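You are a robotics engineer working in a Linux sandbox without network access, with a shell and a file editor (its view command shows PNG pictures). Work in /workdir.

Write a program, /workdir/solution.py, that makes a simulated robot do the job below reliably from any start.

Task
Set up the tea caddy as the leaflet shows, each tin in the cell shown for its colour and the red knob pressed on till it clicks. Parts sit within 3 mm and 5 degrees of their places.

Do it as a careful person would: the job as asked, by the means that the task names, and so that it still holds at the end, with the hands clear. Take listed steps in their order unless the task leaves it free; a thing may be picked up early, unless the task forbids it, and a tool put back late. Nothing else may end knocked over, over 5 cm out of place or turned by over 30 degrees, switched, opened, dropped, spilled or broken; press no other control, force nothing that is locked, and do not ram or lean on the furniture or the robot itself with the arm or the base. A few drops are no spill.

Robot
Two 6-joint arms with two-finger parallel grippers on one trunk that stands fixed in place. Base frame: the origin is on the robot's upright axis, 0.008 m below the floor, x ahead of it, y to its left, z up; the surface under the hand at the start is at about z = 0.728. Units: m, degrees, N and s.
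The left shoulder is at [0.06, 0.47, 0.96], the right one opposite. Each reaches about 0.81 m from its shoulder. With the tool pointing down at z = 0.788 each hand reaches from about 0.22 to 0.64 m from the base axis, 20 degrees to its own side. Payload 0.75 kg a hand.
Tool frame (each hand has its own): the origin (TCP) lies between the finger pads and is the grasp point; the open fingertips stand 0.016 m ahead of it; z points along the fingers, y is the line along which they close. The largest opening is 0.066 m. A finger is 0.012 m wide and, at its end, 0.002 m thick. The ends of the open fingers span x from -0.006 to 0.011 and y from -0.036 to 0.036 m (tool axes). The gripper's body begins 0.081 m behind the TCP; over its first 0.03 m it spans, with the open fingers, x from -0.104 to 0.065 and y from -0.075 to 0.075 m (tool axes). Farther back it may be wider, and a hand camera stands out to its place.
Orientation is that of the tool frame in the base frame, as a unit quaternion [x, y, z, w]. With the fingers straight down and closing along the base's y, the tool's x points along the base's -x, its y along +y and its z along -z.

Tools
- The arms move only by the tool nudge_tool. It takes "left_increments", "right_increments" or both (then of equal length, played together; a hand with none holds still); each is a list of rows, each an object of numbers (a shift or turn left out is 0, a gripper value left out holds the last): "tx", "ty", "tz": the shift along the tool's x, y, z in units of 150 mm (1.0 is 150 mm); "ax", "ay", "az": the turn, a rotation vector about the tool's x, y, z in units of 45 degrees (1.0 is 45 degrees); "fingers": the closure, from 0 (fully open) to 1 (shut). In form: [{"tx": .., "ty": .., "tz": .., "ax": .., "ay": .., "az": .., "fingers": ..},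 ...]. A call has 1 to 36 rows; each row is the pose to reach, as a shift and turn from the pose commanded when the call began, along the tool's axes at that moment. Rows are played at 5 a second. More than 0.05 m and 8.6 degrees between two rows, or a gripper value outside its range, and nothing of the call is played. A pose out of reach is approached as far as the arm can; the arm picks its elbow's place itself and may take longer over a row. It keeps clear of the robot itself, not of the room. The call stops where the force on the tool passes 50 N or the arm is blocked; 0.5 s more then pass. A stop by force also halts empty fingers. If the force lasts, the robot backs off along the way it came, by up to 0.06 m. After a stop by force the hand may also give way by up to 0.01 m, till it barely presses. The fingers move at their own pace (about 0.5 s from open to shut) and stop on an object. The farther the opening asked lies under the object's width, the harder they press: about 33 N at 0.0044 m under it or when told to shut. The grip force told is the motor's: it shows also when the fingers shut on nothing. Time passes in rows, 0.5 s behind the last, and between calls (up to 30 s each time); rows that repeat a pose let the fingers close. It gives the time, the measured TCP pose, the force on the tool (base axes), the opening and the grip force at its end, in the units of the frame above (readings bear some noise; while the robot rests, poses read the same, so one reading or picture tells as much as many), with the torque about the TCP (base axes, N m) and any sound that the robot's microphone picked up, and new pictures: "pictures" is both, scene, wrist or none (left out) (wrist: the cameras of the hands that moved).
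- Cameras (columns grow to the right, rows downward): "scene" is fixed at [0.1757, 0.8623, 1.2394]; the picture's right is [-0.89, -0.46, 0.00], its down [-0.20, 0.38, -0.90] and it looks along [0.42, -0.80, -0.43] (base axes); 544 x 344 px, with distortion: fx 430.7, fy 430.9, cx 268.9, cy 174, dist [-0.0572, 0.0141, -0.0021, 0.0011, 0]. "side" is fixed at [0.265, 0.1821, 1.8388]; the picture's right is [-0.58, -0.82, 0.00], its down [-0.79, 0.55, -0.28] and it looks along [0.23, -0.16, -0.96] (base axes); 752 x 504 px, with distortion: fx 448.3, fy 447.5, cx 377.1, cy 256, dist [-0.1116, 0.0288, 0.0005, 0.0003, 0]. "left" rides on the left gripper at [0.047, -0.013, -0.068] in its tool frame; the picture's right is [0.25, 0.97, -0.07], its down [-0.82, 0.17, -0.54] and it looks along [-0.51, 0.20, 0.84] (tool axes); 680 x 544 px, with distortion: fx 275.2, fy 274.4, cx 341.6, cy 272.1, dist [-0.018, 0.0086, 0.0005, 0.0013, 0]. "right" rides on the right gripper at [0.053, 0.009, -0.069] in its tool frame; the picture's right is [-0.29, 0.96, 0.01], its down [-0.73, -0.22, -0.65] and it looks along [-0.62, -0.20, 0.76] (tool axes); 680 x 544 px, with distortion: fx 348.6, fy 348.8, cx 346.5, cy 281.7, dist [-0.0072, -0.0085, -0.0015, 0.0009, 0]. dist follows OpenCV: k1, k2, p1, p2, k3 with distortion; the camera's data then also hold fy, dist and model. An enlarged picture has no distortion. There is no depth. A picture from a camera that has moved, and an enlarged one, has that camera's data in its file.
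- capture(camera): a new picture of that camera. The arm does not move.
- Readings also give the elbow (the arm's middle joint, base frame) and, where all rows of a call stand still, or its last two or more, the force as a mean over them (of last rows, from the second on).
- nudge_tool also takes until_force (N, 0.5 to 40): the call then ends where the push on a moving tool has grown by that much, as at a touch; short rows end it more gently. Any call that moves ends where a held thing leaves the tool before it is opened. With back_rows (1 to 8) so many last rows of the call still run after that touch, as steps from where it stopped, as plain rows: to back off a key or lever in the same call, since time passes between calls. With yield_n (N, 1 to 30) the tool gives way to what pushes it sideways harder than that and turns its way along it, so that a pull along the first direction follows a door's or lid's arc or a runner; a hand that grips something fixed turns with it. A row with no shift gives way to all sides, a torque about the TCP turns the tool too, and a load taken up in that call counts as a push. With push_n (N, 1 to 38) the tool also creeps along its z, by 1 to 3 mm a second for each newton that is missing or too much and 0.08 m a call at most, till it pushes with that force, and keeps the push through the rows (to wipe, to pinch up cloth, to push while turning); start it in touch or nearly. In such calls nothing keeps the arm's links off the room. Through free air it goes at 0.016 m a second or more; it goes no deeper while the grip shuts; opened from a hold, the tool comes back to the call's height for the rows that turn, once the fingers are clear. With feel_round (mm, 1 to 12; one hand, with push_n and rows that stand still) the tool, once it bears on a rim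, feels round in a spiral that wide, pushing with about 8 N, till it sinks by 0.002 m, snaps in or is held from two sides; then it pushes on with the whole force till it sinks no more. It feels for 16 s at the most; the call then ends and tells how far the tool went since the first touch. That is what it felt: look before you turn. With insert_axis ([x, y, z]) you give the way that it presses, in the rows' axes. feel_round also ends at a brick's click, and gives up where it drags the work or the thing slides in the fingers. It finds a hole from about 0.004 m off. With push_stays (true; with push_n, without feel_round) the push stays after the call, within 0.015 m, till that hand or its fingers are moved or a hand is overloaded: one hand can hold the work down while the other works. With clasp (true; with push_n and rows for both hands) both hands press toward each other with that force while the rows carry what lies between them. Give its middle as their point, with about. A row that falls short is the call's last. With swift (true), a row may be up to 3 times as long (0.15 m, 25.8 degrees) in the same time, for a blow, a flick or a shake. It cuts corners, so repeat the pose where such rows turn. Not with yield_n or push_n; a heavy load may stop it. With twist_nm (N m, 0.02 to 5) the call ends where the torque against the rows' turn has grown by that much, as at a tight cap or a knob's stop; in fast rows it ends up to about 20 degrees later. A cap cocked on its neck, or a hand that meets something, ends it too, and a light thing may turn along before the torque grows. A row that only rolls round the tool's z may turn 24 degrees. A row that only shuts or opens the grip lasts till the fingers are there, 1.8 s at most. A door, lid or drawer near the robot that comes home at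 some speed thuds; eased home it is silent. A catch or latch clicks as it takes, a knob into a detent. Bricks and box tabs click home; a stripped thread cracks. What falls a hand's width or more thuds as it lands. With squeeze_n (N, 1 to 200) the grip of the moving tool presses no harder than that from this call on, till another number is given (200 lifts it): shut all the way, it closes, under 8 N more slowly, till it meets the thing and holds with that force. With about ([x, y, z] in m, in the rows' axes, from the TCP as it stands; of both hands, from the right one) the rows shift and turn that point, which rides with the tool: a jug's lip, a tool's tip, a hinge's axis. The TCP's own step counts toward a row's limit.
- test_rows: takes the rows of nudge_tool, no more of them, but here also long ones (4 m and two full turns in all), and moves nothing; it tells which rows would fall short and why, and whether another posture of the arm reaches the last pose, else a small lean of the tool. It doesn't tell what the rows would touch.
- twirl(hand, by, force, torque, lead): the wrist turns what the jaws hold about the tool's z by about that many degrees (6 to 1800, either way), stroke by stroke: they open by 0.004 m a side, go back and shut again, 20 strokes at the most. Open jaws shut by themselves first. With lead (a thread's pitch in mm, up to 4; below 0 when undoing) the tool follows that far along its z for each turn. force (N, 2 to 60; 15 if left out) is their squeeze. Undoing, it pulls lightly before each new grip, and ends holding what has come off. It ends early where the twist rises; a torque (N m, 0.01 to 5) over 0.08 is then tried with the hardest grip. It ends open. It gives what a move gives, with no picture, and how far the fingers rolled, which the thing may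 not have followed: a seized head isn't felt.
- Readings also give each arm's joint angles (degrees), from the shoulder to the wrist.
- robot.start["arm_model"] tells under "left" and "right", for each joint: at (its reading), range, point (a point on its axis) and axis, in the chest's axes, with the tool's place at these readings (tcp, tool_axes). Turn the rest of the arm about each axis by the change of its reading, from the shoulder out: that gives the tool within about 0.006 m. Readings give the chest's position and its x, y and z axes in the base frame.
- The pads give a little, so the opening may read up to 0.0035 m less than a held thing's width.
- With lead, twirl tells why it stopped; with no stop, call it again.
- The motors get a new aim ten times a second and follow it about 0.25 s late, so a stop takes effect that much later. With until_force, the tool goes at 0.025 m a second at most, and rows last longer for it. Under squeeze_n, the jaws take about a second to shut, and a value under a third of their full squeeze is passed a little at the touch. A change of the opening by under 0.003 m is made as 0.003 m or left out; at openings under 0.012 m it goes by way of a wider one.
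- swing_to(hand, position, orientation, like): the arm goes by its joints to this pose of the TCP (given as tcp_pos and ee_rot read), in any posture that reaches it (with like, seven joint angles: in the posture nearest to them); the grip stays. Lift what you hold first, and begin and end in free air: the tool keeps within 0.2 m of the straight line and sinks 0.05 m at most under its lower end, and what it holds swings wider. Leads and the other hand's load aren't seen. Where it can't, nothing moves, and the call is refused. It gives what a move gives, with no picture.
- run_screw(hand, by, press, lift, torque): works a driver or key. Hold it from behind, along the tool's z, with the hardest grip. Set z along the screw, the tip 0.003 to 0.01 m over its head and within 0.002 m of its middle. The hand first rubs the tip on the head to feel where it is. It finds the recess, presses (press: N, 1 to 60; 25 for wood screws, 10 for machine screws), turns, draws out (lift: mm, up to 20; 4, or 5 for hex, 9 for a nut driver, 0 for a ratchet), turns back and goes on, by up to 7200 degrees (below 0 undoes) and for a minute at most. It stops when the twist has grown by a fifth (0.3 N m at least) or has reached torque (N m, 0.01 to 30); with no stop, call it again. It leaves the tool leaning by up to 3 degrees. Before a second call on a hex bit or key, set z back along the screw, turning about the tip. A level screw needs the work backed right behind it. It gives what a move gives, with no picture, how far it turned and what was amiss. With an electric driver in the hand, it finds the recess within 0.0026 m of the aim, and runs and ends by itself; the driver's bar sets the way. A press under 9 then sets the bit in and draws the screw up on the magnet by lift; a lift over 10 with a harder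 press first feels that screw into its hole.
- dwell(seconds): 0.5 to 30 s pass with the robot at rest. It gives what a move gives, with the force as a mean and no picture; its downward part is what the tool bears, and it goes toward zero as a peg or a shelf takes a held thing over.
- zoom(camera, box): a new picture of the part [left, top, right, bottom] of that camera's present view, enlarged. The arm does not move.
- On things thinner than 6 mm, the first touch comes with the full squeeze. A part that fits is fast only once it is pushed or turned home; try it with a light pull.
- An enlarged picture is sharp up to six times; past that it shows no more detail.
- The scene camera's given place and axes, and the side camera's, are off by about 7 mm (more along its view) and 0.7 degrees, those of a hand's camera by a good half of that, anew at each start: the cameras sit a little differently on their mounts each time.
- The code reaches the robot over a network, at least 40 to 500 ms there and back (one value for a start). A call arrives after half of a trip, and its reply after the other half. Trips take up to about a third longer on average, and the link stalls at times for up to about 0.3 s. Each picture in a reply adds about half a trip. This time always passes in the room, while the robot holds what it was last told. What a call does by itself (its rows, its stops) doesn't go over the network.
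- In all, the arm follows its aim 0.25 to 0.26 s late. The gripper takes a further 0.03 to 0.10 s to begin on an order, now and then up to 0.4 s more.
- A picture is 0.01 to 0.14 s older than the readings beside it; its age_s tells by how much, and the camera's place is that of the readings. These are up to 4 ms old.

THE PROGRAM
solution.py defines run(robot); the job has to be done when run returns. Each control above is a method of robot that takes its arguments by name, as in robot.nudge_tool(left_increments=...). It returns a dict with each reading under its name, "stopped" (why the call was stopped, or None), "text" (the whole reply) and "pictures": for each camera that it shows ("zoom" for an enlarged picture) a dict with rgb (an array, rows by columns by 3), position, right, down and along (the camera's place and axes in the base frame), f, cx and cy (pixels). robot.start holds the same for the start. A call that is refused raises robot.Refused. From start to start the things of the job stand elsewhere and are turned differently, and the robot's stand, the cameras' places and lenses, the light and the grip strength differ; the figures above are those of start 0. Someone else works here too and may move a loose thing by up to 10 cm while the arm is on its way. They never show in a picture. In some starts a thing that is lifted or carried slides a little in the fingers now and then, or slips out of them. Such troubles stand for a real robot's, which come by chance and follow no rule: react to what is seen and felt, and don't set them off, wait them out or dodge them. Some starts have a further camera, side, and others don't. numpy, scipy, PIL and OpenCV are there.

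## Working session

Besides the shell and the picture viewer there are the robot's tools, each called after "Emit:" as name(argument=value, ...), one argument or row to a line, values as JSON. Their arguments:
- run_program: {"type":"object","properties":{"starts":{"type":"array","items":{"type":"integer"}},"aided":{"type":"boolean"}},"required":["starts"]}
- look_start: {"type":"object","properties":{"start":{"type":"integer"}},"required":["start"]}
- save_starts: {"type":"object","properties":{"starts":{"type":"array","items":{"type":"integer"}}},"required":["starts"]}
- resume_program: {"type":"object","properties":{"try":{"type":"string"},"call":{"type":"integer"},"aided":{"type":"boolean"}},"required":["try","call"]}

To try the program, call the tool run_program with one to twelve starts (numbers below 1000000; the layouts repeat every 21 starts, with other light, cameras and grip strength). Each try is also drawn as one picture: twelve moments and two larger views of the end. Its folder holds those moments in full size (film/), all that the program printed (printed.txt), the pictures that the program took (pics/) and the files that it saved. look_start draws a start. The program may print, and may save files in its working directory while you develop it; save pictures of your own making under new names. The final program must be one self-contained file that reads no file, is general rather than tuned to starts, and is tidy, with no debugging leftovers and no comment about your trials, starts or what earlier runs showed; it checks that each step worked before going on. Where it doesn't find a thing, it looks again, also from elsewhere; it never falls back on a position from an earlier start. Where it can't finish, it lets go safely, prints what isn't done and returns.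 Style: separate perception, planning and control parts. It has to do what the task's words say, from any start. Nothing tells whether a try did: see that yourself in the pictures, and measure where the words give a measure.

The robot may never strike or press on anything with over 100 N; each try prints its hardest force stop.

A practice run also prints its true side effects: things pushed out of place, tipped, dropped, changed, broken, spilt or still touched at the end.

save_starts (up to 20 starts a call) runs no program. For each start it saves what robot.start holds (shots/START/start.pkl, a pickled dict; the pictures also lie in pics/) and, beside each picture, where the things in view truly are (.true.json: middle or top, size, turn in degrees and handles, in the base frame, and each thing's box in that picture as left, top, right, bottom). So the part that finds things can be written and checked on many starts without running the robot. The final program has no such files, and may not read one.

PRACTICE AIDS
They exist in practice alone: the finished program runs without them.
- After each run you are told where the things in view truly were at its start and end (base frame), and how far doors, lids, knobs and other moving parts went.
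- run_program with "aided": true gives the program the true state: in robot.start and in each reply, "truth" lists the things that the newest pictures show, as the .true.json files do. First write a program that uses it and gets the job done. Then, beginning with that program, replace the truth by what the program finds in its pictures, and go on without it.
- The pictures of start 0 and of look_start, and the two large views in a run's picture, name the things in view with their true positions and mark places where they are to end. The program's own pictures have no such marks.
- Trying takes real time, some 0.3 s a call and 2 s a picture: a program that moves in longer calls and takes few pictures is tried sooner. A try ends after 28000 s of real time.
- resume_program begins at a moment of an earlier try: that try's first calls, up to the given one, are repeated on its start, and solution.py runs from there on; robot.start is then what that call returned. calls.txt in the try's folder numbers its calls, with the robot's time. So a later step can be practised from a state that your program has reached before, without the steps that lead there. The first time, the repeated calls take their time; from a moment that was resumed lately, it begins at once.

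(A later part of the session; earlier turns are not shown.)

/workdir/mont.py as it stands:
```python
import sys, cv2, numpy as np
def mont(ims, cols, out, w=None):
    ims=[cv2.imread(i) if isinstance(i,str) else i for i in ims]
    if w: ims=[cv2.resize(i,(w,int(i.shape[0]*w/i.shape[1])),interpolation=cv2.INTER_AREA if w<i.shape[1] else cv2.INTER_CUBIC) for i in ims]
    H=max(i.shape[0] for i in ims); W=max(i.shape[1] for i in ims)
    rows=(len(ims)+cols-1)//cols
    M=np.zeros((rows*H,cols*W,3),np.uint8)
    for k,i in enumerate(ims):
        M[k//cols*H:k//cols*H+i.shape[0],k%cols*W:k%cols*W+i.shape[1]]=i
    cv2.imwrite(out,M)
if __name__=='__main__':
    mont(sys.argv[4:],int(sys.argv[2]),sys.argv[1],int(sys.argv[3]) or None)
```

Emit:
run_program(
  starts=[348,349,350,351,352,353,354,355,356,357,358,359],
  aided=false,
)

```text
start 348: the program ran to its end; ended at 1306 s after 844 calls; force stops 0; side effects: none; picture: runs/054_start348/film.png
truly, at the start (base frame, m): tea caddy middle [0.597, -0.041, 0.808], turned -93.0 degrees; short divider middle [0.448, 0.277, 0.756], turned -79.0 degrees; short divider middle [0.49, 0.285, 0.756], turned -79.0 degrees; short divider middle [0.532, 0.293, 0.756], turned -79.0 degrees; long divider middle [0.574, 0.3, 0.756], turned -79.0 degrees; tea menu card middle [0.616, 0.308, 0.794], turned -79.0 degrees; assam tea tin middle [0.501, -0.354, 0.77], turned -121.0 degrees; green tea tin middle [0.492, -0.47, 0.77], turned -83.0 degrees; chamomile tea tin middle [0.487, -0.268, 0.77], turned -84.0 degrees; mint tea tin middle [0.698, -0.383, 0.77], turned -106.0 degrees; rooibos tea tin middle [0.299, -0.291, 0.77], turned -77.0 degrees; berry tea tin middle [0.627, -0.272, 0.77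], turned -113.0 degrees; jasmine tea tin middle [0.408, -0.341, 0.77], turned -135.0 degrees; chai tea tin middle [0.738, -0.315, 0.77], turned -96.0 degrees; caddy handle middle [0.418, 0.001, 0.75], turned 171.0 degrees; handle knob middle [0.428, -0.228, 0.736], turned -87.0 degrees
truly, at the end (base frame, m): tea caddy middle [0.287, 0.018, 0.808], turned -91.0 degrees; short divider middle [0.279, -0.052, 0.756], turned 179.0 degrees; short divider middle [0.281, 0.017, 0.756], turned -1.0 degrees; short divider middle [0.282, 0.087, 0.756], turned -1.0 degrees; long divider middle [0.281, 0.018, 0.756], turned 89.0 degrees; tea menu card middle [0.361, 0.017, 0.818], turned -91.0 degrees; assam tea tin middle [0.249, 0.122, 0.778], turned -61.0 degrees; green tea tin middle [0.248, 0.053, 0.778], turned -37.0 degrees; chamomile tea tin middle [0.246, -0.015, 0.778], turned -70.0 degrees; mint tea tin middle [0.245, -0.085, 0.778], turned 148.0 degrees; rooibos tea tin middle [0.319, 0.121, 0.778], turned 117.0 degrees; berry tea tin middle [0.316, 0.052, 0.778], turned -99.0 degrees; jasmine tea tin middle [0.315, -0.018, 0.778], turned -120.0 degrees; chai tea tin middle [0.313, -0.087, 0.778], turned 39.0 degrees; caddy handle middle [0.28, 0.014, 0.868], turned 179.0 degrees; handle knob middle [0.284, 0.188, 0.868], turned 179.0 degrees
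Trouble: the orange tin isn't where it was expected.
The caddy is set up, and the knob has clicked.

start 349: the program ran to its end; ended at 808 s after 357 calls; force stops 0; side effects: tea chest was dropped, not set down; picture: runs/054_start349/film.png
truly, at the start (base frame, m): tea caddy middle [0.585, -0.05, 0.79], turned -116.0 degrees; short divider middle [0.475, 0.318, 0.741], turned -104.0 degrees; short divider middle [0.514, 0.308, 0.741], turned -104.0 degrees; short divider middle [0.553, 0.299, 0.741], turned -104.0 degrees; long divider middle [0.592, 0.289, 0.741], turned -104.0 degrees; tea menu card middle [0.631, 0.279, 0.776], turned -104.0 degrees; assam tea tin middle [0.52, -0.409, 0.753], turned -142.0 degrees; green tea tin middle [0.703, -0.281, 0.753], turned -81.0 degrees; chamomile tea tin middle [0.344, -0.242, 0.753], turned -92.0 degrees; mint tea tin middle [0.636, -0.251, 0.753], turned -83.0 degrees; rooibos tea tin middle [0.537, -0.326, 0.753], turned -81.0 degrees; berry tea tin middle [0.396, -0.426, 0.753], turned -92.0 degrees; jasmine tea tin middle [0.596, -0.451, 0.753], turned -107.0 degrees; chai tea tin middle [0.698, -0.354, 0.753], turned -107.0 degrees; caddy handle middle [0.452, 0.005, 0.735], turned 165.0 degrees; handle knob middle [0.543, -0.263, 0.721], turned -74.0 degrees
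truly, at the end (base frame, m): tea caddy middle [0.334, 0.312, 0.79], turned 53.0 degrees; short divider middle [0.512, 0.488, 0.713], turned -31.0 degrees; short divider middle [0.524, 0.305, 0.741], turned -104.0 degrees; short divider middle [0.563, 0.296, 0.741], turned -104.0 degrees; long divider middle [0.602, 0.286, 0.741], turned -104.0 degrees; tea menu card middle [0.644, 0.276, 0.776], turned -104.0 degrees; assam tea tin middle [0.52, -0.409, 0.753], turned -142.0 degrees; green tea tin middle [0.703, -0.281, 0.753], turned -81.0 degrees; chamomile tea tin middle [0.344, -0.242, 0.753], turned -92.0 degrees; mint tea tin middle [0.636, -0.251, 0.753], turned -83.0 degrees; rooibos tea tin middle [0.537, -0.326, 0.753], turned -81.0 degrees; berry tea tin middle [0.396, -0.426, 0.753], turned -92.0 degrees; jasmine tea tin middle [0.596, -0.451, 0.753], turned -107.0 degrees; chai tea tin middle [0.698, -0.354, 0.753], turned -107.0 degrees; caddy handle middle [0.452, 0.005, 0.735], turned 165.0 degrees; handle knob middle [0.543, -0.263, 0.721], turned -74.0 degrees
Trouble: the caddy isn't where it was expected.
Trouble: the caddy isn't where it was expected.
Trouble: the caddy isn't where it was expected.
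Trouble: the caddy isn't where it was expected.
Trouble: the caddy isn't where it was expected.
Trouble: something is in the right hand's way.
Trouble: something is in the right hand's way.
Trouble: the caddy isn't where it was expected.
Trouble: something is in the right hand's way.
Trouble: something is in the right hand's way.
Stopped because something is in the right hand's way. Not done: slot in the short divider, slot in the short divider, slot in the short divider, slot in the long divider, slot in the card, put the rack back, stand the orange tin in its cell, stand the purple tin in its cell, stand the white tin in its cell, stand the black tin in its cell, stand the red tin in its cell, stand the green tin in its cell, stand the yellow tin in its cell, stand the teal tin in its cell, centre the tins, thread the rod, press on the knob, check the tins, take the hands away.

start 350: the program ran to its end; ended at 1264 s after 832 calls; force stops 0; side effects: none; picture: runs/054_start350/film.png
truly, at the start (base frame, m): tea caddy middle [0.588, -0.034, 0.805], turned -101.0 degrees; short divider middle [0.4, 0.203, 0.759], turned -64.0 degrees; short divider middle [0.432, 0.226, 0.759], turned -64.0 degrees; short divider middle [0.466, 0.243, 0.759], turned -64.0 degrees; long divider middle [0.501, 0.26, 0.759], turned -64.0 degrees; tea menu card middle [0.535, 0.276, 0.793], turned -64.0 degrees; assam tea tin middle [0.385, -0.289, 0.771], turned -103.0 degrees; green tea tin middle [0.627, -0.341, 0.771], turned -106.0 degrees; chamomile tea tin middle [0.354, -0.346, 0.771], turned -105.0 degrees; mint tea tin middle [0.621, -0.273, 0.771], turned -126.0 degrees; rooibos tea tin middle [0.648, -0.453, 0.771], turned -114.0 degrees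; berry tea tin middle [0.499, -0.358, 0.771], turned -79.0 degrees; jasmine tea tin middle [0.53, -0.294, 0.771], turned -102.0 degrees; chai tea tin middle [0.56, -0.453, 0.771], turned -107.0 degrees; caddy handle middle [0.412, -0.065, 0.753], turned 172.0 degrees; handle knob middle [0.528, -0.212, 0.74], turned -84.0 degrees
truly, at the end (base frame, m): tea caddy middle [0.281, 0.025, 0.805], turned -90.0 degrees; short divider middle [0.276, -0.037, 0.759], turned -180.0 degrees; short divider middle [0.276, 0.025, 0.759], turned 0.0 degrees; short divider middle [0.275, 0.088, 0.759], turned 0.0 degrees; long divider middle [0.276, 0.026, 0.759], turned 90.0 degrees; tea menu card middle [0.35, 0.024, 0.814], turned -90.0 degrees; assam tea tin middle [0.245, 0.118, 0.778], turned 107.0 degrees; green tea tin middle [0.245, 0.057, 0.778], turned -105.0 degrees; chamomile tea tin middle [0.246, -0.005, 0.778], turned -90.0 degrees; mint tea tin middle [0.245, -0.069, 0.778], turned 174.0 degrees; rooibos tea tin middle [0.307, 0.118, 0.778], turned -68.0 degrees; berry tea tin middle [0.307, 0.055, 0.778], turned 116.0 degrees; jasmine tea tin middle [0.308, -0.006, 0.778], turned -87.0 degrees; chai tea tin middle [0.307, -0.069, 0.778], turned 163.0 degrees; caddy handle middle [0.275, 0.022, 0.859], turned 180.0 degrees; handle knob middle [0.275, 0.178, 0.859], turned 0.0 degrees
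The caddy is set up, and the knob has clicked.

start 351: the program ran to its end; ended at 1251 s after 719 calls; force stops 0; side effects: none; picture: runs/054_start351/film.png
truly, at the start (base frame, m): tea caddy middle [0.566, -0.054, 0.797], turned -88.0 degrees; short divider middle [0.377, 0.236, 0.746], turned -71.0 degrees; short divider middle [0.416, 0.25, 0.746], turned -71.0 degrees; short divider middle [0.456, 0.264, 0.746], turned -71.0 degrees; long divider middle [0.496, 0.277, 0.746], turned -71.0 degrees; tea menu card middle [0.536, 0.291, 0.783], turned -71.0 degrees; assam tea tin middle [0.27, -0.369, 0.759], turned -112.0 degrees; green tea tin middle [0.352, -0.31, 0.759], turned -117.0 degrees; chamomile tea tin middle [0.48, -0.374, 0.759], turned -105.0 degrees; mint tea tin middle [0.709, -0.309, 0.759], turned -138.0 degrees; rooibos tea tin middle [0.519, -0.26, 0.759], turned -72.0 degrees; berry tea tin middle [0.675, -0.421, 0.759], turned -79.0 degrees; jasmine tea tin middle [0.597, -0.311, 0.759], turned -127.0 degrees; chai tea tin middle [0.581, -0.512, 0.759], turned -102.0 degrees; caddy handle middle [0.425, -0.041, 0.739], turned 170.0 degrees; handle knob middle [0.357, -0.233, 0.725], turned -119.0 degrees
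truly, at the end (base frame, m): tea caddy middle [0.286, 0.001, 0.797], turned -90.0 degrees; short divider middle [0.28, -0.067, 0.746], turned -179.0 degrees; short divider middle [0.28, 0.001, 0.746], turned 0.0 degrees; short divider middle [0.279, 0.07, 0.746], turned 0.0 degrees; long divider middle [0.279, 0.001, 0.746], turned -90.0 degrees; tea menu card middle [0.361, 0.002, 0.807], turned -90.0 degrees; assam tea tin middle [0.244, 0.103, 0.768], turned 67.0 degrees; green tea tin middle [0.245, 0.035, 0.768], turned -102.0 degrees; chamomile tea tin middle [0.246, -0.033, 0.768], turned -76.0 degrees; mint tea tin middle [0.246, -0.1, 0.768], turned -139.0 degrees; rooibos tea tin middle [0.313, 0.104, 0.768], turned 168.0 degrees; berry tea tin middle [0.313, 0.036, 0.768], turned -50.0 degrees; jasmine tea tin middle [0.315, -0.033, 0.768], turned -112.0 degrees; chai tea tin middle [0.315, -0.1, 0.768], turned 168.0 degrees; caddy handle middle [0.28, -0.002, 0.856], turned -179.0 degrees; handle knob middle [0.278, 0.169, 0.856], turned -179.0 degrees
Trouble: the white tin isn't where it was expected.
The caddy is set up, and the knob has clicked.

start 352: the program ran to its end; ended at 1239 s after 829 calls; force stops 0; side effects: none; picture: runs/054_start352/film.png
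truly, at the start (base frame, m): tea caddy middle [0.584, -0.062, 0.791], turned -90.0 degrees; short divider middle [0.463, 0.266, 0.745], turned -64.0 degrees; short divider middle [0.497, 0.283, 0.745], turned -64.0 degrees; short divider middle [0.531, 0.299, 0.745], turned -64.0 degrees; long divider middle [0.565, 0.316, 0.745], turned -64.0 degrees; tea menu card middle [0.599, 0.332, 0.779], turned -64.0 degrees; assam tea tin middle [0.646, -0.398, 0.757], turned -117.0 degrees; green tea tin middle [0.582, -0.486, 0.757], turned -105.0 degrees; chamomile tea tin middle [0.587, -0.285, 0.757], turned -49.0 degrees; mint tea tin middle [0.49, -0.381, 0.757], turned -105.0 degrees; rooibos tea tin middle [0.709, -0.152, 0.757], turned -83.0 degrees; berry tea tin middle [0.412, -0.367, 0.757], turned -34.0 degrees; jasmine tea tin middle [0.33, -0.331, 0.757], turned -134.0 degrees; chai tea tin middle [0.387, -0.436, 0.757], turned -53.0 degrees; caddy handle middle [0.439, -0.052, 0.739], turned 1.0 degrees; handle knob middle [0.445, -0.286, 0.727], turned -79.0 degrees
truly, at the end (base frame, m): tea caddy middle [0.292, 0.022, 0.791], turned -89.0 degrees; short divider middle [0.288, -0.039, 0.745], turned 1.0 degrees; short divider middle [0.286, 0.022, 0.745], turned 1.0 degrees; short divider middle [0.285, 0.083, 0.745], turned -179.0 degrees; long divider middle [0.287, 0.022, 0.745], turned -89.0 degrees; tea menu card middle [0.358, 0.024, 0.799], turned -89.0 degrees; assam tea tin middle [0.254, 0.113, 0.764], turned -71.0 degrees; green tea tin middle [0.255, 0.051, 0.764], turned -60.0 degrees; chamomile tea tin middle [0.256, -0.008, 0.764], turned -18.0 degrees; mint tea tin middle [0.257, -0.07, 0.764], turned -164.0 degrees; rooibos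 tea tin middle [0.316, 0.115, 0.764], turned -67.0 degrees; berry tea tin middle [0.316, 0.054, 0.764], turned 161.0 degrees; jasmine tea tin middle [0.319, -0.008, 0.764], turned -90.0 degrees; chai tea tin middle [0.318, -0.07, 0.764], turned -143.0 degrees; caddy handle middle [0.286, 0.019, 0.843], turned 1.0 degrees; handle knob middle [0.283, 0.172, 0.843], turned 1.0 degrees
Trouble: the red tin isn't where it was expected.
The caddy is set up, and the knob has clicked.

start 353: the program ran to its end; ended at 1532 s after 832 calls; force stops 0; side effects: none; picture: runs/054_start353/film.png
truly, at the start (base frame, m): tea caddy middle [0.582, -0.119, 0.805], turned -118.0 degrees; short divider middle [0.436, 0.274, 0.757], turned -94.0 degrees; short divider middle [0.476, 0.27, 0.757], turned -94.0 degrees; short divider middle [0.515, 0.267, 0.757], turned -94.0 degrees; long divider middle [0.554, 0.264, 0.757], turned -94.0 degrees; tea menu card middle [0.594, 0.261, 0.792], turned -94.0 degrees; assam tea tin middle [0.595, -0.309, 0.77], turned -99.0 degrees; green tea tin middle [0.712, -0.264, 0.77], turned -77.0 degrees; chamomile tea tin middle [0.615, -0.503, 0.77], turned -54.0 degrees; mint tea tin middle [0.337, -0.354, 0.77], turned -122.0 degrees; rooibos tea tin middle [0.374, -0.521, 0.77], turned -76.0 degrees; berry tea tin middle [0.481, -0.386, 0.77], turned -64.0 degrees; jasmine tea tin middle [0.671, -0.424, 0.77], turned -81.0 degrees; chai tea tin middle [0.565, -0.394, 0.77], turned -105.0 degrees; caddy handle middle [0.422, 0.0, 0.745], turned 154.0 degrees; handle knob middle [0.306, -0.219, 0.738], turned -117.0 degrees
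truly, at the end (base frame, m): tea caddy middle [0.29, 0.041, 0.805], turned -89.0 degrees; short divider middle [0.285, -0.023, 0.757], turned 1.0 degrees; short divider middle [0.285, 0.041, 0.757], turned 1.0 degrees; short divider middle [0.284, 0.105, 0.757], turned 1.0 degrees; long divider middle [0.284, 0.041, 0.757], turned -89.0 degrees; tea menu card middle [0.359, 0.041, 0.814], turned -89.0 degrees; assam tea tin middle [0.252, 0.138, 0.778], turned -157.0 degrees; green tea tin middle [0.252, 0.071, 0.778], turned -17.0 degrees; chamomile tea tin middle [0.253, 0.008, 0.778], turned -9.0 degrees; mint tea tin middle [0.254, -0.055, 0.778], turned 163.0 degrees; rooibos tea tin middle [0.317, 0.138, 0.778], turned 164.0 degrees; berry tea tin middle [0.315, 0.073, 0.778], turned 132.0 degrees; jasmine tea tin middle [0.317, 0.01, 0.778], turned -50.0 degrees; chai tea tin middle [0.318, -0.056, 0.778], turned 151.0 degrees; caddy handle middle [0.283, 0.037, 0.86], turned -179.0 degrees; handle knob middle [0.282, 0.197, 0.86], turned -179.0 degrees
The caddy is set up, and the knob has clicked.

start 354: the program ran to its end; ended at 1508 s after 847 calls; force stops 0; side effects: none; picture: runs/054_start354/film.png
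truly, at the start (base frame, m): tea caddy middle [0.575, 0.031, 0.793], turned -91.0 degrees; short divider middle [0.505, 0.352, 0.744], turned -85.0 degrees; short divider middle [0.544, 0.356, 0.744], turned -85.0 degrees; short divider middle [0.584, 0.359, 0.744], turned -85.0 degrees; long divider middle [0.624, 0.357, 0.744], turned -86.0 degrees; tea menu card middle [0.664, 0.365, 0.78], turned -85.0 degrees; assam tea tin middle [0.682, -0.363, 0.757], turned -132.0 degrees; green tea tin middle [0.437, -0.389, 0.757], turned -142.0 degrees; chamomile tea tin middle [0.709, -0.188, 0.757], turned -34.0 degrees; mint tea tin middle [0.634, -0.217, 0.757], turned -97.0 degrees; rooibos tea tin middle [0.51, -0.365, 0.757], turned -86.0 degrees; berry tea tin middle [0.496, -0.253, 0.757], turned -66.0 degrees; jasmine tea tin middle [0.335, -0.244, 0.757], turned -120.0 degrees; chai tea tin middle [0.611, -0.333, 0.757], turned -72.0 degrees; caddy handle middle [0.424, 0.015, 0.738], turned -173.0 degrees; handle knob middle [0.306, -0.024, 0.725], turned -73.0 degrees
truly, at the end (base frame, m): tea caddy middle [0.283, 0.023, 0.793], turned -89.0 degrees; short divider middle [0.278, -0.041, 0.744], turned -179.0 degrees; short divider middle [0.277, 0.023, 0.744], turned 1.0 degrees; short divider middle [0.277, 0.088, 0.744], turned -179.0 degrees; long divider middle [0.277, 0.024, 0.744], turned -89.0 degrees; tea menu card middle [0.352, 0.023, 0.802], turned -89.0 degrees; assam tea tin middle [0.244, 0.12, 0.765], turned -88.0 degrees; green tea tin middle [0.246, 0.056, 0.765], turned -103.0 degrees; chamomile tea tin middle [0.246, -0.01, 0.765], turned -79.0 degrees; mint tea tin middle [0.246, -0.073, 0.765], turned 174.0 degrees; rooibos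 tea tin middle [0.309, 0.12, 0.765], turned -23.0 degrees; berry tea tin middle [0.309, 0.056, 0.765], turned -66.0 degrees; jasmine tea tin middle [0.31, -0.008, 0.765], turned -135.0 degrees; chai tea tin middle [0.31, -0.073, 0.765], turned -177.0 degrees; caddy handle middle [0.276, 0.02, 0.848], turned -179.0 degrees; handle knob middle [0.275, 0.182, 0.848], turned -179.0 degrees
Trouble: something is in the right hand's way.
The caddy is set up, and the knob has clicked.

start 355: the program ran to its end; ended at 1308 s after 756 calls; force stops 0; side effects: none; picture: runs/054_start355/film.png
truly, at the start (base frame, m): tea caddy middle [0.572, -0.029, 0.796], turned -95.0 degrees; short divider middle [0.417, 0.301, 0.75], turned -114.0 degrees; short divider middle [0.455, 0.298, 0.75], turned -114.0 degrees; short divider middle [0.49, 0.282, 0.75], turned -114.0 degrees; long divider middle [0.524, 0.267, 0.75], turned -114.0 degrees; tea menu card middle [0.558, 0.252, 0.783], turned -114.0 degrees; assam tea tin middle [0.744, -0.302, 0.762], turned -92.0 degrees; green tea tin middle [0.571, -0.458, 0.762], turned -139.0 degrees; chamomile tea tin middle [0.643, -0.437, 0.762], turned -32.0 degrees; mint tea tin middle [0.398, -0.338, 0.762], turned -95.0 degrees; rooibos tea tin middle [0.687, -0.161, 0.762], turned -73.0 degrees; berry tea tin middle [0.62, -0.247, 0.762], turned -38.0 degrees; jasmine tea tin middle [0.296, -0.3, 0.762], turned -113.0 degrees; chai tea tin middle [0.532, -0.336, 0.762], turned -114.0 degrees; caddy handle middle [0.415, -0.02, 0.744], turned -172.0 degrees; handle knob middle [0.466, -0.291, 0.732], turned -81.0 degrees
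truly, at the end (base frame, m): tea caddy middle [0.28, 0.022, 0.796], turned -89.0 degrees; short divider middle [0.275, -0.039, 0.75], turned -179.0 degrees; short divider middle [0.275, 0.022, 0.75], turned 1.0 degrees; short divider middle [0.274, 0.083, 0.75], turned 1.0 degrees; long divider middle [0.274, 0.021, 0.75], turned -89.0 degrees; tea menu card middle [0.345, 0.022, 0.804], turned -89.0 degrees; assam tea tin middle [0.244, 0.112, 0.769], turned -33.0 degrees; green tea tin middle [0.244, 0.054, 0.769], turned -94.0 degrees; chamomile tea tin middle [0.244, -0.009, 0.769], turned 13.0 degrees; mint tea tin middle [0.244, -0.07, 0.769], turned -155.0 degrees; rooibos tea tin middle [0.304, 0.114, 0.769], turned -57.0 degrees; berry tea tin middle [0.304, 0.053, 0.769], turned -24.0 degrees; jasmine tea tin middle [0.306, -0.008, 0.769], turned 66.0 degrees; chai tea tin middle [0.306, -0.069, 0.769], turned 141.0 degrees; caddy handle middle [0.274, 0.019, 0.848], turned -179.0 degrees; handle knob middle [0.272, 0.171, 0.848], turned 1.0 degrees
The caddy is set up, and the knob has clicked.

start 356: the program ran to its end; ended at 1163 s after 840 calls; force stops 0; side effects: none; picture: runs/054_start356/film.png
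truly, at the start (base frame, m): tea caddy middle [0.616, 0.052, 0.8], turned -84.0 degrees; short divider middle [0.398, 0.317, 0.754], turned -80.0 degrees; short divider middle [0.433, 0.335, 0.754], turned -80.0 degrees; short divider middle [0.471, 0.341, 0.754], turned -80.0 degrees; long divider middle [0.508, 0.348, 0.754], turned -80.0 degrees; tea menu card middle [0.545, 0.354, 0.788], turned -80.0 degrees; assam tea tin middle [0.548, -0.279, 0.766], turned -106.0 degrees; green tea tin middle [0.691, -0.268, 0.766], turned -131.0 degrees; chamomile tea tin middle [0.535, -0.206, 0.766], turned -28.0 degrees; mint tea tin middle [0.374, -0.205, 0.766], turned -103.0 degrees; rooibos tea tin middle [0.721, -0.212, 0.766], turned -67.0 degrees; berry tea tin middle [0.598, -0.341, 0.766], turned -80.0 degrees; jasmine tea tin middle [0.404, -0.305, 0.766], turned -80.0 degrees; chai tea tin middle [0.732, -0.313, 0.766], turned -89.0 degrees; caddy handle middle [0.432, 0.048, 0.748], turned -170.0 degrees; handle knob middle [0.438, -0.226, 0.735], turned -67.0 degrees
truly, at the end (base frame, m): tea caddy middle [0.282, 0.022, 0.8], turned -89.0 degrees; short divider middle [0.276, -0.04, 0.754], turned -180.0 degrees; short divider middle [0.276, 0.022, 0.754], turned 0.0 degrees; short divider middle [0.276, 0.084, 0.754], turned 0.0 degrees; long divider middle [0.276, 0.023, 0.754], turned -89.0 degrees; tea menu card middle [0.348, 0.023, 0.809], turned -89.0 degrees; assam tea tin middle [0.246, 0.115, 0.773], turned -75.0 degrees; green tea tin middle [0.246, 0.053, 0.773], turned -73.0 degrees; chamomile tea tin middle [0.247, -0.009, 0.773], turned -12.0 degrees; mint tea tin middle [0.247, -0.07, 0.773], turned 168.0 degrees; rooibos tea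 tin middle [0.306, 0.115, 0.773], turned -146.0 degrees; berry tea tin middle [0.308, 0.052, 0.773], turned -49.0 degrees; jasmine tea tin middle [0.308, -0.007, 0.773], turned -75.0 degrees; chai tea tin middle [0.309, -0.07, 0.773], turned -76.0 degrees; caddy handle middle [0.276, 0.019, 0.853], turned -180.0 degrees; handle knob middle [0.275, 0.173, 0.853], turned 0.0 degrees
The caddy is set up, and the knob has clicked.

start 357: the program ran to its end; ended at 1456 s after 914 calls; force stops 0; side effects: none; picture: runs/054_start357/film.png
truly, at the start (base frame, m): tea caddy middle [0.593, -0.031, 0.812], turned -86.0 degrees; short divider middle [0.392, 0.352, 0.76], turned -93.0 degrees; short divider middle [0.435, 0.35, 0.76], turned -93.0 degrees; short divider middle [0.477, 0.348, 0.76], turned -93.0 degrees; long divider middle [0.52, 0.346, 0.76], turned -93.0 degrees; tea menu card middle [0.562, 0.344, 0.798], turned -93.0 degrees; assam tea tin middle [0.436, -0.408, 0.774], turned -80.0 degrees; green tea tin middle [0.694, -0.243, 0.774], turned -101.0 degrees; chamomile tea tin middle [0.569, -0.23, 0.774], turned -109.0 degrees; mint tea tin middle [0.544, -0.38, 0.774], turned -92.0 degrees; rooibos tea tin middle [0.514, -0.31, 0.774], turned -72.0 degrees; berry tea tin middle [0.353, -0.251, 0.774], turned -64.0 degrees; jasmine tea tin middle [0.63, -0.431, 0.774], turned -91.0 degrees; chai tea tin middle [0.68, -0.339, 0.774], turned -92.0 degrees; caddy handle middle [0.407, 0.02, 0.754], turned 167.0 degrees; handle knob middle [0.484, -0.215, 0.739], turned -127.0 degrees
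truly, at the end (base frame, m): tea caddy middle [0.281, 0.039, 0.812], turned -90.0 degrees; short divider middle [0.274, -0.03, 0.76], turned 0.0 degrees; short divider middle [0.275, 0.039, 0.76], turned 0.0 degrees; short divider middle [0.275, 0.108, 0.76], turned 0.0 degrees; long divider middle [0.274, 0.039, 0.76], turned 90.0 degrees; tea menu card middle [0.355, 0.039, 0.821], turned -90.0 degrees; assam tea tin middle [0.241, 0.142, 0.782], turned 145.0 degrees; green tea tin middle [0.241, 0.074, 0.782], turned -117.0 degrees; chamomile tea tin middle [0.24, 0.005, 0.782], turned -80.0 degrees; mint tea tin middle [0.24, -0.065, 0.782], turned -152.0 degrees; rooibos tea tin middle [0.309, 0.143, 0.782], turned 78.0 degrees; berry tea tin middle [0.309, 0.073, 0.782], turned 115.0 degrees; jasmine tea tin middle [0.311, 0.004, 0.782], turned -61.0 degrees; chai tea tin middle [0.309, -0.065, 0.782], turned 132.0 degrees; caddy handle middle [0.275, 0.035, 0.871], turned 180.0 degrees; handle knob middle [0.275, 0.208, 0.871], turned 0.0 degrees
Trouble: the purple tin isn't where it was expected.
The caddy is set up, and the knob has clicked.

start 358: the program ran to its end; ended at 1795 s after 930 calls; force stops 0; side effects: none; picture: runs/054_start358/film.png
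truly, at the start (base frame, m): tea caddy middle [0.593, 0.037, 0.805], turned -91.0 degrees; short divider middle [0.523, 0.42, 0.754], turned -117.0 degrees; short divider middle [0.561, 0.4, 0.754], turned -117.0 degrees; short divider middle [0.599, 0.381, 0.754], turned -117.0 degrees; long divider middle [0.637, 0.362, 0.754], turned -117.0 degrees; tea menu card middle [0.674, 0.342, 0.791], turned -117.0 degrees; assam tea tin middle [0.357, -0.154, 0.767], turned -141.0 degrees; green tea tin middle [0.743, -0.331, 0.767], turned -86.0 degrees; chamomile tea tin middle [0.618, -0.352, 0.767], turned -73.0 degrees; mint tea tin middle [0.415, -0.393, 0.767], turned -149.0 degrees; rooibos tea tin middle [0.672, -0.25, 0.767], turned -117.0 degrees; berry tea tin middle [0.578, -0.204, 0.767], turned -79.0 degrees; jasmine tea tin middle [0.587, -0.277, 0.767], turned -167.0 degrees; chai tea tin middle [0.717, -0.165, 0.767], turned -96.0 degrees; caddy handle middle [0.435, 0.049, 0.747], turned 11.0 degrees; handle knob middle [0.492, -0.157, 0.733], turned -127.0 degrees
truly, at the end (base frame, m): tea caddy middle [0.287, 0.026, 0.805], turned -91.0 degrees; short divider middle [0.279, -0.043, 0.754], turned -1.0 degrees; short divider middle [0.281, 0.026, 0.754], turned 179.0 degrees; short divider middle [0.282, 0.095, 0.754], turned -1.0 degrees; long divider middle [0.28, 0.026, 0.754], turned 89.0 degrees; tea menu card middle [0.361, 0.024, 0.815], turned -91.0 degrees; assam tea tin middle [0.248, 0.131, 0.775], turned 39.0 degrees; green tea tin middle [0.247, 0.061, 0.775], turned 2.0 degrees; chamomile tea tin middle [0.245, -0.008, 0.775], turned -45.0 degrees; mint tea tin middle [0.244, -0.077, 0.775], turned 150.0 degrees; rooibos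 tea tin middle [0.317, 0.13, 0.775], turned -88.0 degrees; berry tea tin middle [0.316, 0.059, 0.775], turned -110.0 degrees; jasmine tea tin middle [0.315, -0.009, 0.775], turned -153.0 degrees; chai tea tin middle [0.313, -0.078, 0.775], turned 58.0 degrees; caddy handle middle [0.279, 0.022, 0.864], turned -1.0 degrees; handle knob middle [0.284, 0.195, 0.864], turned -1.0 degrees
Trouble: the black tin isn't where it was expected.
The caddy is set up, and the knob has clicked.

start 359: the program ran to its end; ended at 1207 s after 845 calls; force stops 0; side effects: none; picture: runs/054_start359/film.png
truly, at the start (base frame, m): tea caddy middle [0.6, 0.033, 0.803], turned -107.0 degrees; short divider middle [0.471, 0.422, 0.753], turned -105.0 degrees; short divider middle [0.51, 0.411, 0.753], turned -105.0 degrees; short divider middle [0.55, 0.4, 0.753], turned -105.0 degrees; long divider middle [0.589, 0.389, 0.753], turned -105.0 degrees; tea menu card middle [0.628, 0.378, 0.789], turned -105.0 degrees; assam tea tin middle [0.53, -0.171, 0.766], turned -107.0 degrees; green tea tin middle [0.571, -0.383, 0.766], turned -109.0 degrees; chamomile tea tin middle [0.439, -0.347, 0.766], turned -49.0 degrees; mint tea tin middle [0.726, -0.232, 0.766], turned -131.0 degrees; rooibos tea tin middle [0.747, -0.348, 0.766], turned -117.0 degrees; berry tea tin middle [0.631, -0.162, 0.766], turned -63.0 degrees; jasmine tea tin middle [0.437, -0.26, 0.766], turned -119.0 degrees; chai tea tin middle [0.557, -0.26, 0.766], turned -82.0 degrees; caddy handle middle [0.446, 0.045, 0.747], turned 176.0 degrees; handle knob middle [0.414, -0.19, 0.733], turned -103.0 degrees
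truly, at the end (base frame, m): tea caddy middle [0.296, 0.02, 0.802], turned -91.0 degrees; short divider middle [0.289, -0.046, 0.753], turned -1.0 degrees; short divider middle [0.29, 0.02, 0.753], turned 179.0 degrees; short divider middle [0.29, 0.086, 0.753], turned 179.0 degrees; long divider middle [0.29, 0.02, 0.753], turned -91.0 degrees; tea menu card middle [0.367, 0.018, 0.812], turned -90.0 degrees; assam tea tin middle [0.259, 0.119, 0.774], turned -81.0 degrees; green tea tin middle [0.257, 0.053, 0.774], turned -78.0 degrees; chamomile tea tin middle [0.257, -0.013, 0.774], turned -13.0 degrees; mint tea tin middle [0.256, -0.079, 0.774], turned 124.0 degrees; rooibos tea tin middle [0.324, 0.12, 0.774], turned -87.0 degrees; berry tea tin middle [0.323, 0.054, 0.774], turned -64.0 degrees; jasmine tea tin middle [0.322, -0.013, 0.774], turned -119.0 degrees; chai tea tin middle [0.322, -0.081, 0.774], turned 158.0 degrees; caddy handle middle [0.289, 0.017, 0.859], turned 179.0 degrees; handle knob middle [0.291, 0.182, 0.859], turned 179.0 degrees
Trouble: the caddy isn't where it was expected.
Trouble: stopped in row 7 (right hand): the held thing left the tool; the commanded pose is now the measured one.
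The caddy is set up, and the knob has clicked.
```

View /workdir/runs/054_start349/film.png

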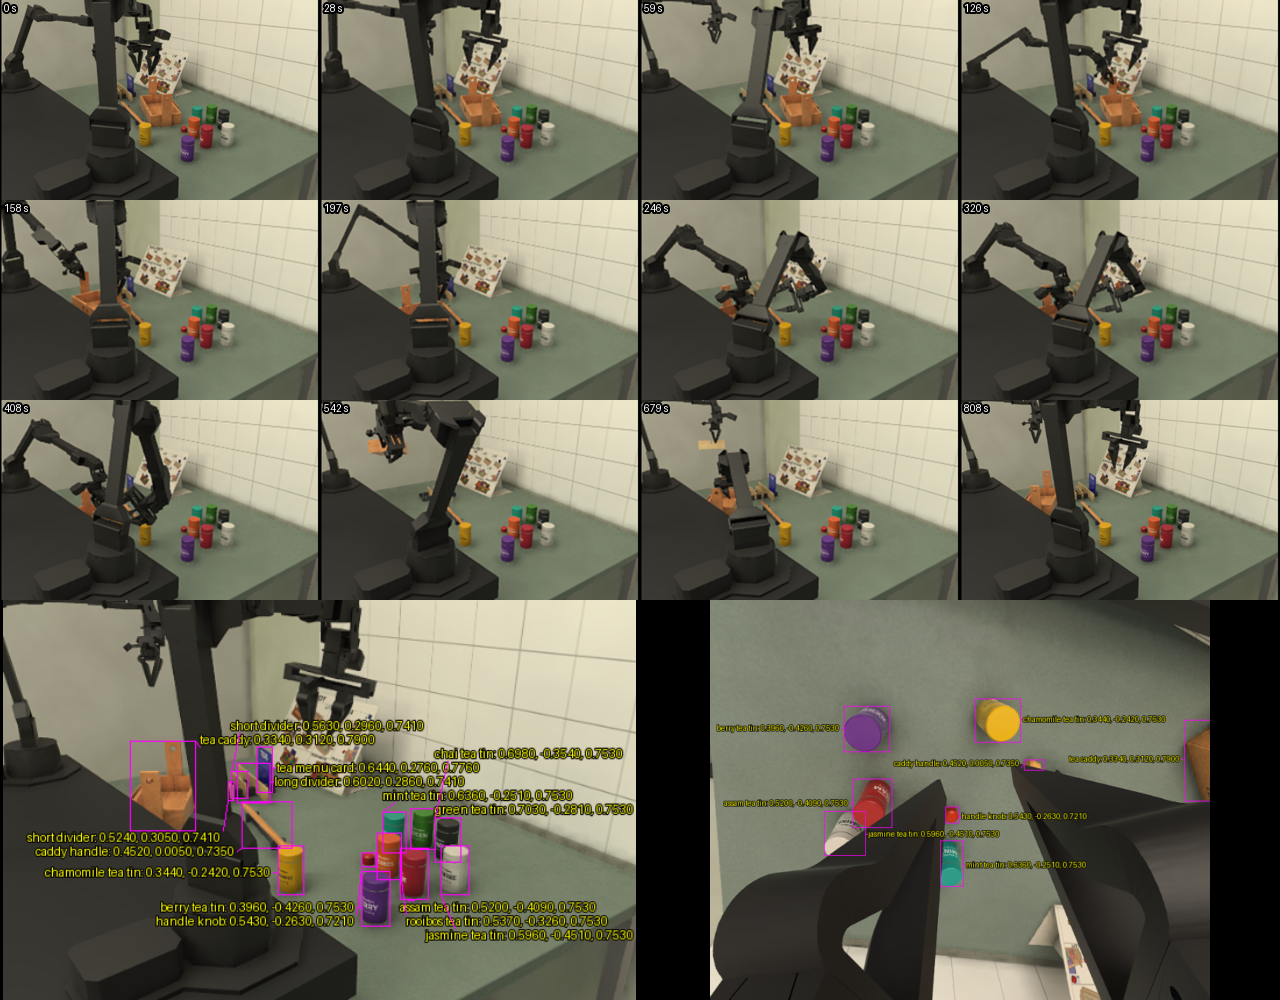

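```bash
cd /workdir; ls runs/054_start349 runs/054_start349/pics | head -150 | tr '\n' ' '; sed -n 30,120p runs/054_start349/calls.txt | cut -c1-200
```

```text
runs/054_start349: calls.txt film film.png pics printed.txt solution.py  runs/054_start349/pics: 000_left.json 000_left.png 000_right.json 000_right.png 000_scene.json 000_scene.png 000_side.json 000_side.png 007_left.json 007_left.png 010_left.json 010_left.png 013_left.json 013_left.png 015_left.json 015_left.png 018_left.json 018_left.png 020_left.json 020_left.png 023_left.json 023_left.png 025_left.json 025_left.png 028_left.json 028_left.png 032_right.json 032_right.png 034_right.json 034_right.png 037_right.json 037_right.png 039_right.json 039_right.png 042_right.json 042_right.png 044_right.json 044_right.png 047_right.json 047_right.png 049_right.json 049_right.png 052_right.json 052_right.png 056_left.json 056_left.png 059_left.json 059_left.png 069_right.json 069_right.png 072_right.json 072_right.png 101_left.json 101_left.png 102_right.json 102_right.png 105_left.json 105_left.png 107_left.json 107_left.png 117_left.json 117_left.png 118_right.json 118_right.png 119_zoom.json 119_zoom.png 121_left.json 121_left.png 122_right.json 122_right.png 123_zoom.json 123_zoom.png 142_left.json 142_left.png 143_right.json 143_right.png 144_zoom.json 144_zoom.png 149_right.json 149_right.png 151_right.json 151_right.png 153_right.json 153_right.png 157_left.json 157_left.png 158_right.json 158_right.png 159_zoom.json 159_zoom.png 161_left.json 161_left.png 162_right.json 162_right.png 163_zoom.json 163_zoom.png 181_left.json 181_left.png 182_right.json 182_right.png 183_zoom.json 183_zoom.png 199_left.json 199_left.png 200_right.json 200_right.png 201_zoom.json 201_zoom.png 208_right.json 208_right.png 210_right.json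 210_right.png 212_right.json 212_right.png 217_left.json 217_left.png 218_right.json 218_right.png 219_zoom.json 219_zoom.png 221_left.json 221_left.png 222_right.json 222_right.png 223_zoom.json 223_zoom.png 236_left.json 236_left.png 237_right.json 237_right.png 238_zoom.json 238_zoom.png 263_left.json 263_left.png 264_right.json 264_right.png 265_zoom.json 265_zoom.png 272_right.json 272_right.png 274_right.json 30 62.8 s nudge_tool
31 63.4 s capture
32 66.2 s nudge_tool
33 66.7 s capture
34 70.6 s nudge_tool
35 71.1 s capture
36 73.8 s nudge_tool
37 74.4 s capture
38 77.7 s nudge_tool
39 78.2 s capture
40 80.8 s nudge_tool
41 81.3 s capture
42 84.1 s nudge_tool
43 118.6 s nudge_tool
44 119.2 s capture
45 120.9 s nudge_tool
46 124.1 s nudge_tool
47 124.6 s capture
48 126.4 s nudge_tool
49 127.8 s nudge_tool
50 129.2 s nudge_tool
51 130.9 s nudge_tool
52 132.4 s nudge_tool
53 133.8 s nudge_tool
54 137.3 s nudge_tool
55 138.0 s capture
56 141.4 s nudge_tool
57 142.0 s capture
58 143.7 s nudge_tool
59 145.4 s nudge_tool
60 147.8 s nudge_tool
61 149.2 s nudge_tool
62 152.5 s nudge_tool
63 156.3 s nudge_tool
64 158.0 s nudge_tool
65 160.0 s nudge_tool
66 161.8 s nudge_tool
67 163.6 s nudge_tool
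68 165.4 s nudge_tool
69 167.3 s nudge_tool
70 169.1 s nudge_tool
71 170.9 s nudge_tool
72 172.7 s nudge_tool
73 174.2 s nudge_tool
74 175.8 s nudge_tool
75 177.2 s swing_to
76 178.7 s nudge_tool
77 180.4 s nudge_tool
78 181.7 s swing_to
79 184.4 s nudge_tool
80 187.0 s nudge_tool
81 187.5 s capture
82 188.2 s capture
83 196.8 s nudge_tool
84 197.3 s capture
85 200.4 s nudge_tool
86 200.9 s capture
87 202.5 s nudge_tool
88 204.0 s nudge_tool
89 205.7 s nudge_tool
90 208.1 s nudge_tool
91 211.5 s nudge_tool
92 216.8 s nudge_tool
93 220.4 s nudge_tool
94 221.0 s capture
95 221.7 s capture
96 222.5 s zoom
97 225.2 s nudge_tool
98 225.8 s capture
99 226.4 s capture
100 227.3 s zoom
101 229.3 s nudge_tool
102 230.7 s nudge_tool
103 232.3 s nudge_tool
104 233.9 s nudge_tool
105 235.8 s nudge_tool
106 237.3 s nudge_tool
107 238.8 s nudge_tool
108 240.2 s nudge_tool
109 241.6 s nudge_tool
110 243.1 s nudge_tool
111 244.6 s nudge_tool
112 246.0 s nudge_tool
113 248.5 s nudge_tool
114 250.2 s nudge_tool
115 252.0 s nudge_tool
116 253.5 s nudge_tool
117 254.0 s capture
118 254.9 s capture
119 255.6 s zoom
120 257.8 s nudge_tool
```

```bash
cd /workdir && ls runs/054_start349/pics/*.png | xargs -n1 basename | tr '\n' ' '; P=runs/054_start349/pics; python3 mont.py v/a.png 3 520 $P/121_left.png $P/122_right.png $P/123_zoom.png $P/142_left.png $P/143_right.png $P/144_zoom.png $P/181_left.png $P/182_right.png $P/183_zoom.png
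```

```text
000_left.png 000_right.png 000_scene.png 000_side.png 007_left.png 010_left.png 013_left.png 015_left.png 018_left.png 020_left.png 023_left.png 025_left.png 028_left.png 032_right.png 034_right.png 037_right.png 039_right.png 042_right.png 044_right.png 047_right.png 049_right.png 052_right.png 056_left.png 059_left.png 069_right.png 072_right.png 101_left.png 102_right.png 105_left.png 107_left.png 117_left.png 118_right.png 119_zoom.png 121_left.png 122_right.png 123_zoom.png 142_left.png 143_right.png 144_zoom.png 149_right.png 151_right.png 153_right.png 157_left.png 158_right.png 159_zoom.png 161_left.png 162_right.png 163_zoom.png 181_left.png 182_right.png 183_zoom.png 199_left.png 200_right.png 201_zoom.png 208_right.png 210_right.png 212_right.png 217_left.png 218_right.png 219_zoom.png 221_left.png 222_right.png 223_zoom.png 236_left.png 237_right.png 238_zoom.png 263_left.png 264_right.png 265_zoom.png 272_right.png 274_right.png 276_right.png 279_right.png 281_right.png 284_right.png 287_right.png 289_right.png 291_right.png 297_right.png 299_right.png 301_right.png 304_right.png 306_right.png 309_right.png 312_right.png 314_right.png 316_right.png 322_right.png 324_right.png 326_right.png 329_right.png 332_right.png 334_right.png 338_right.png 347_right.png 350_right.png 357_right.png 363_right.png 365_right.png 367_right.png 372_right.png 382_right.png 384_right.png 
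```

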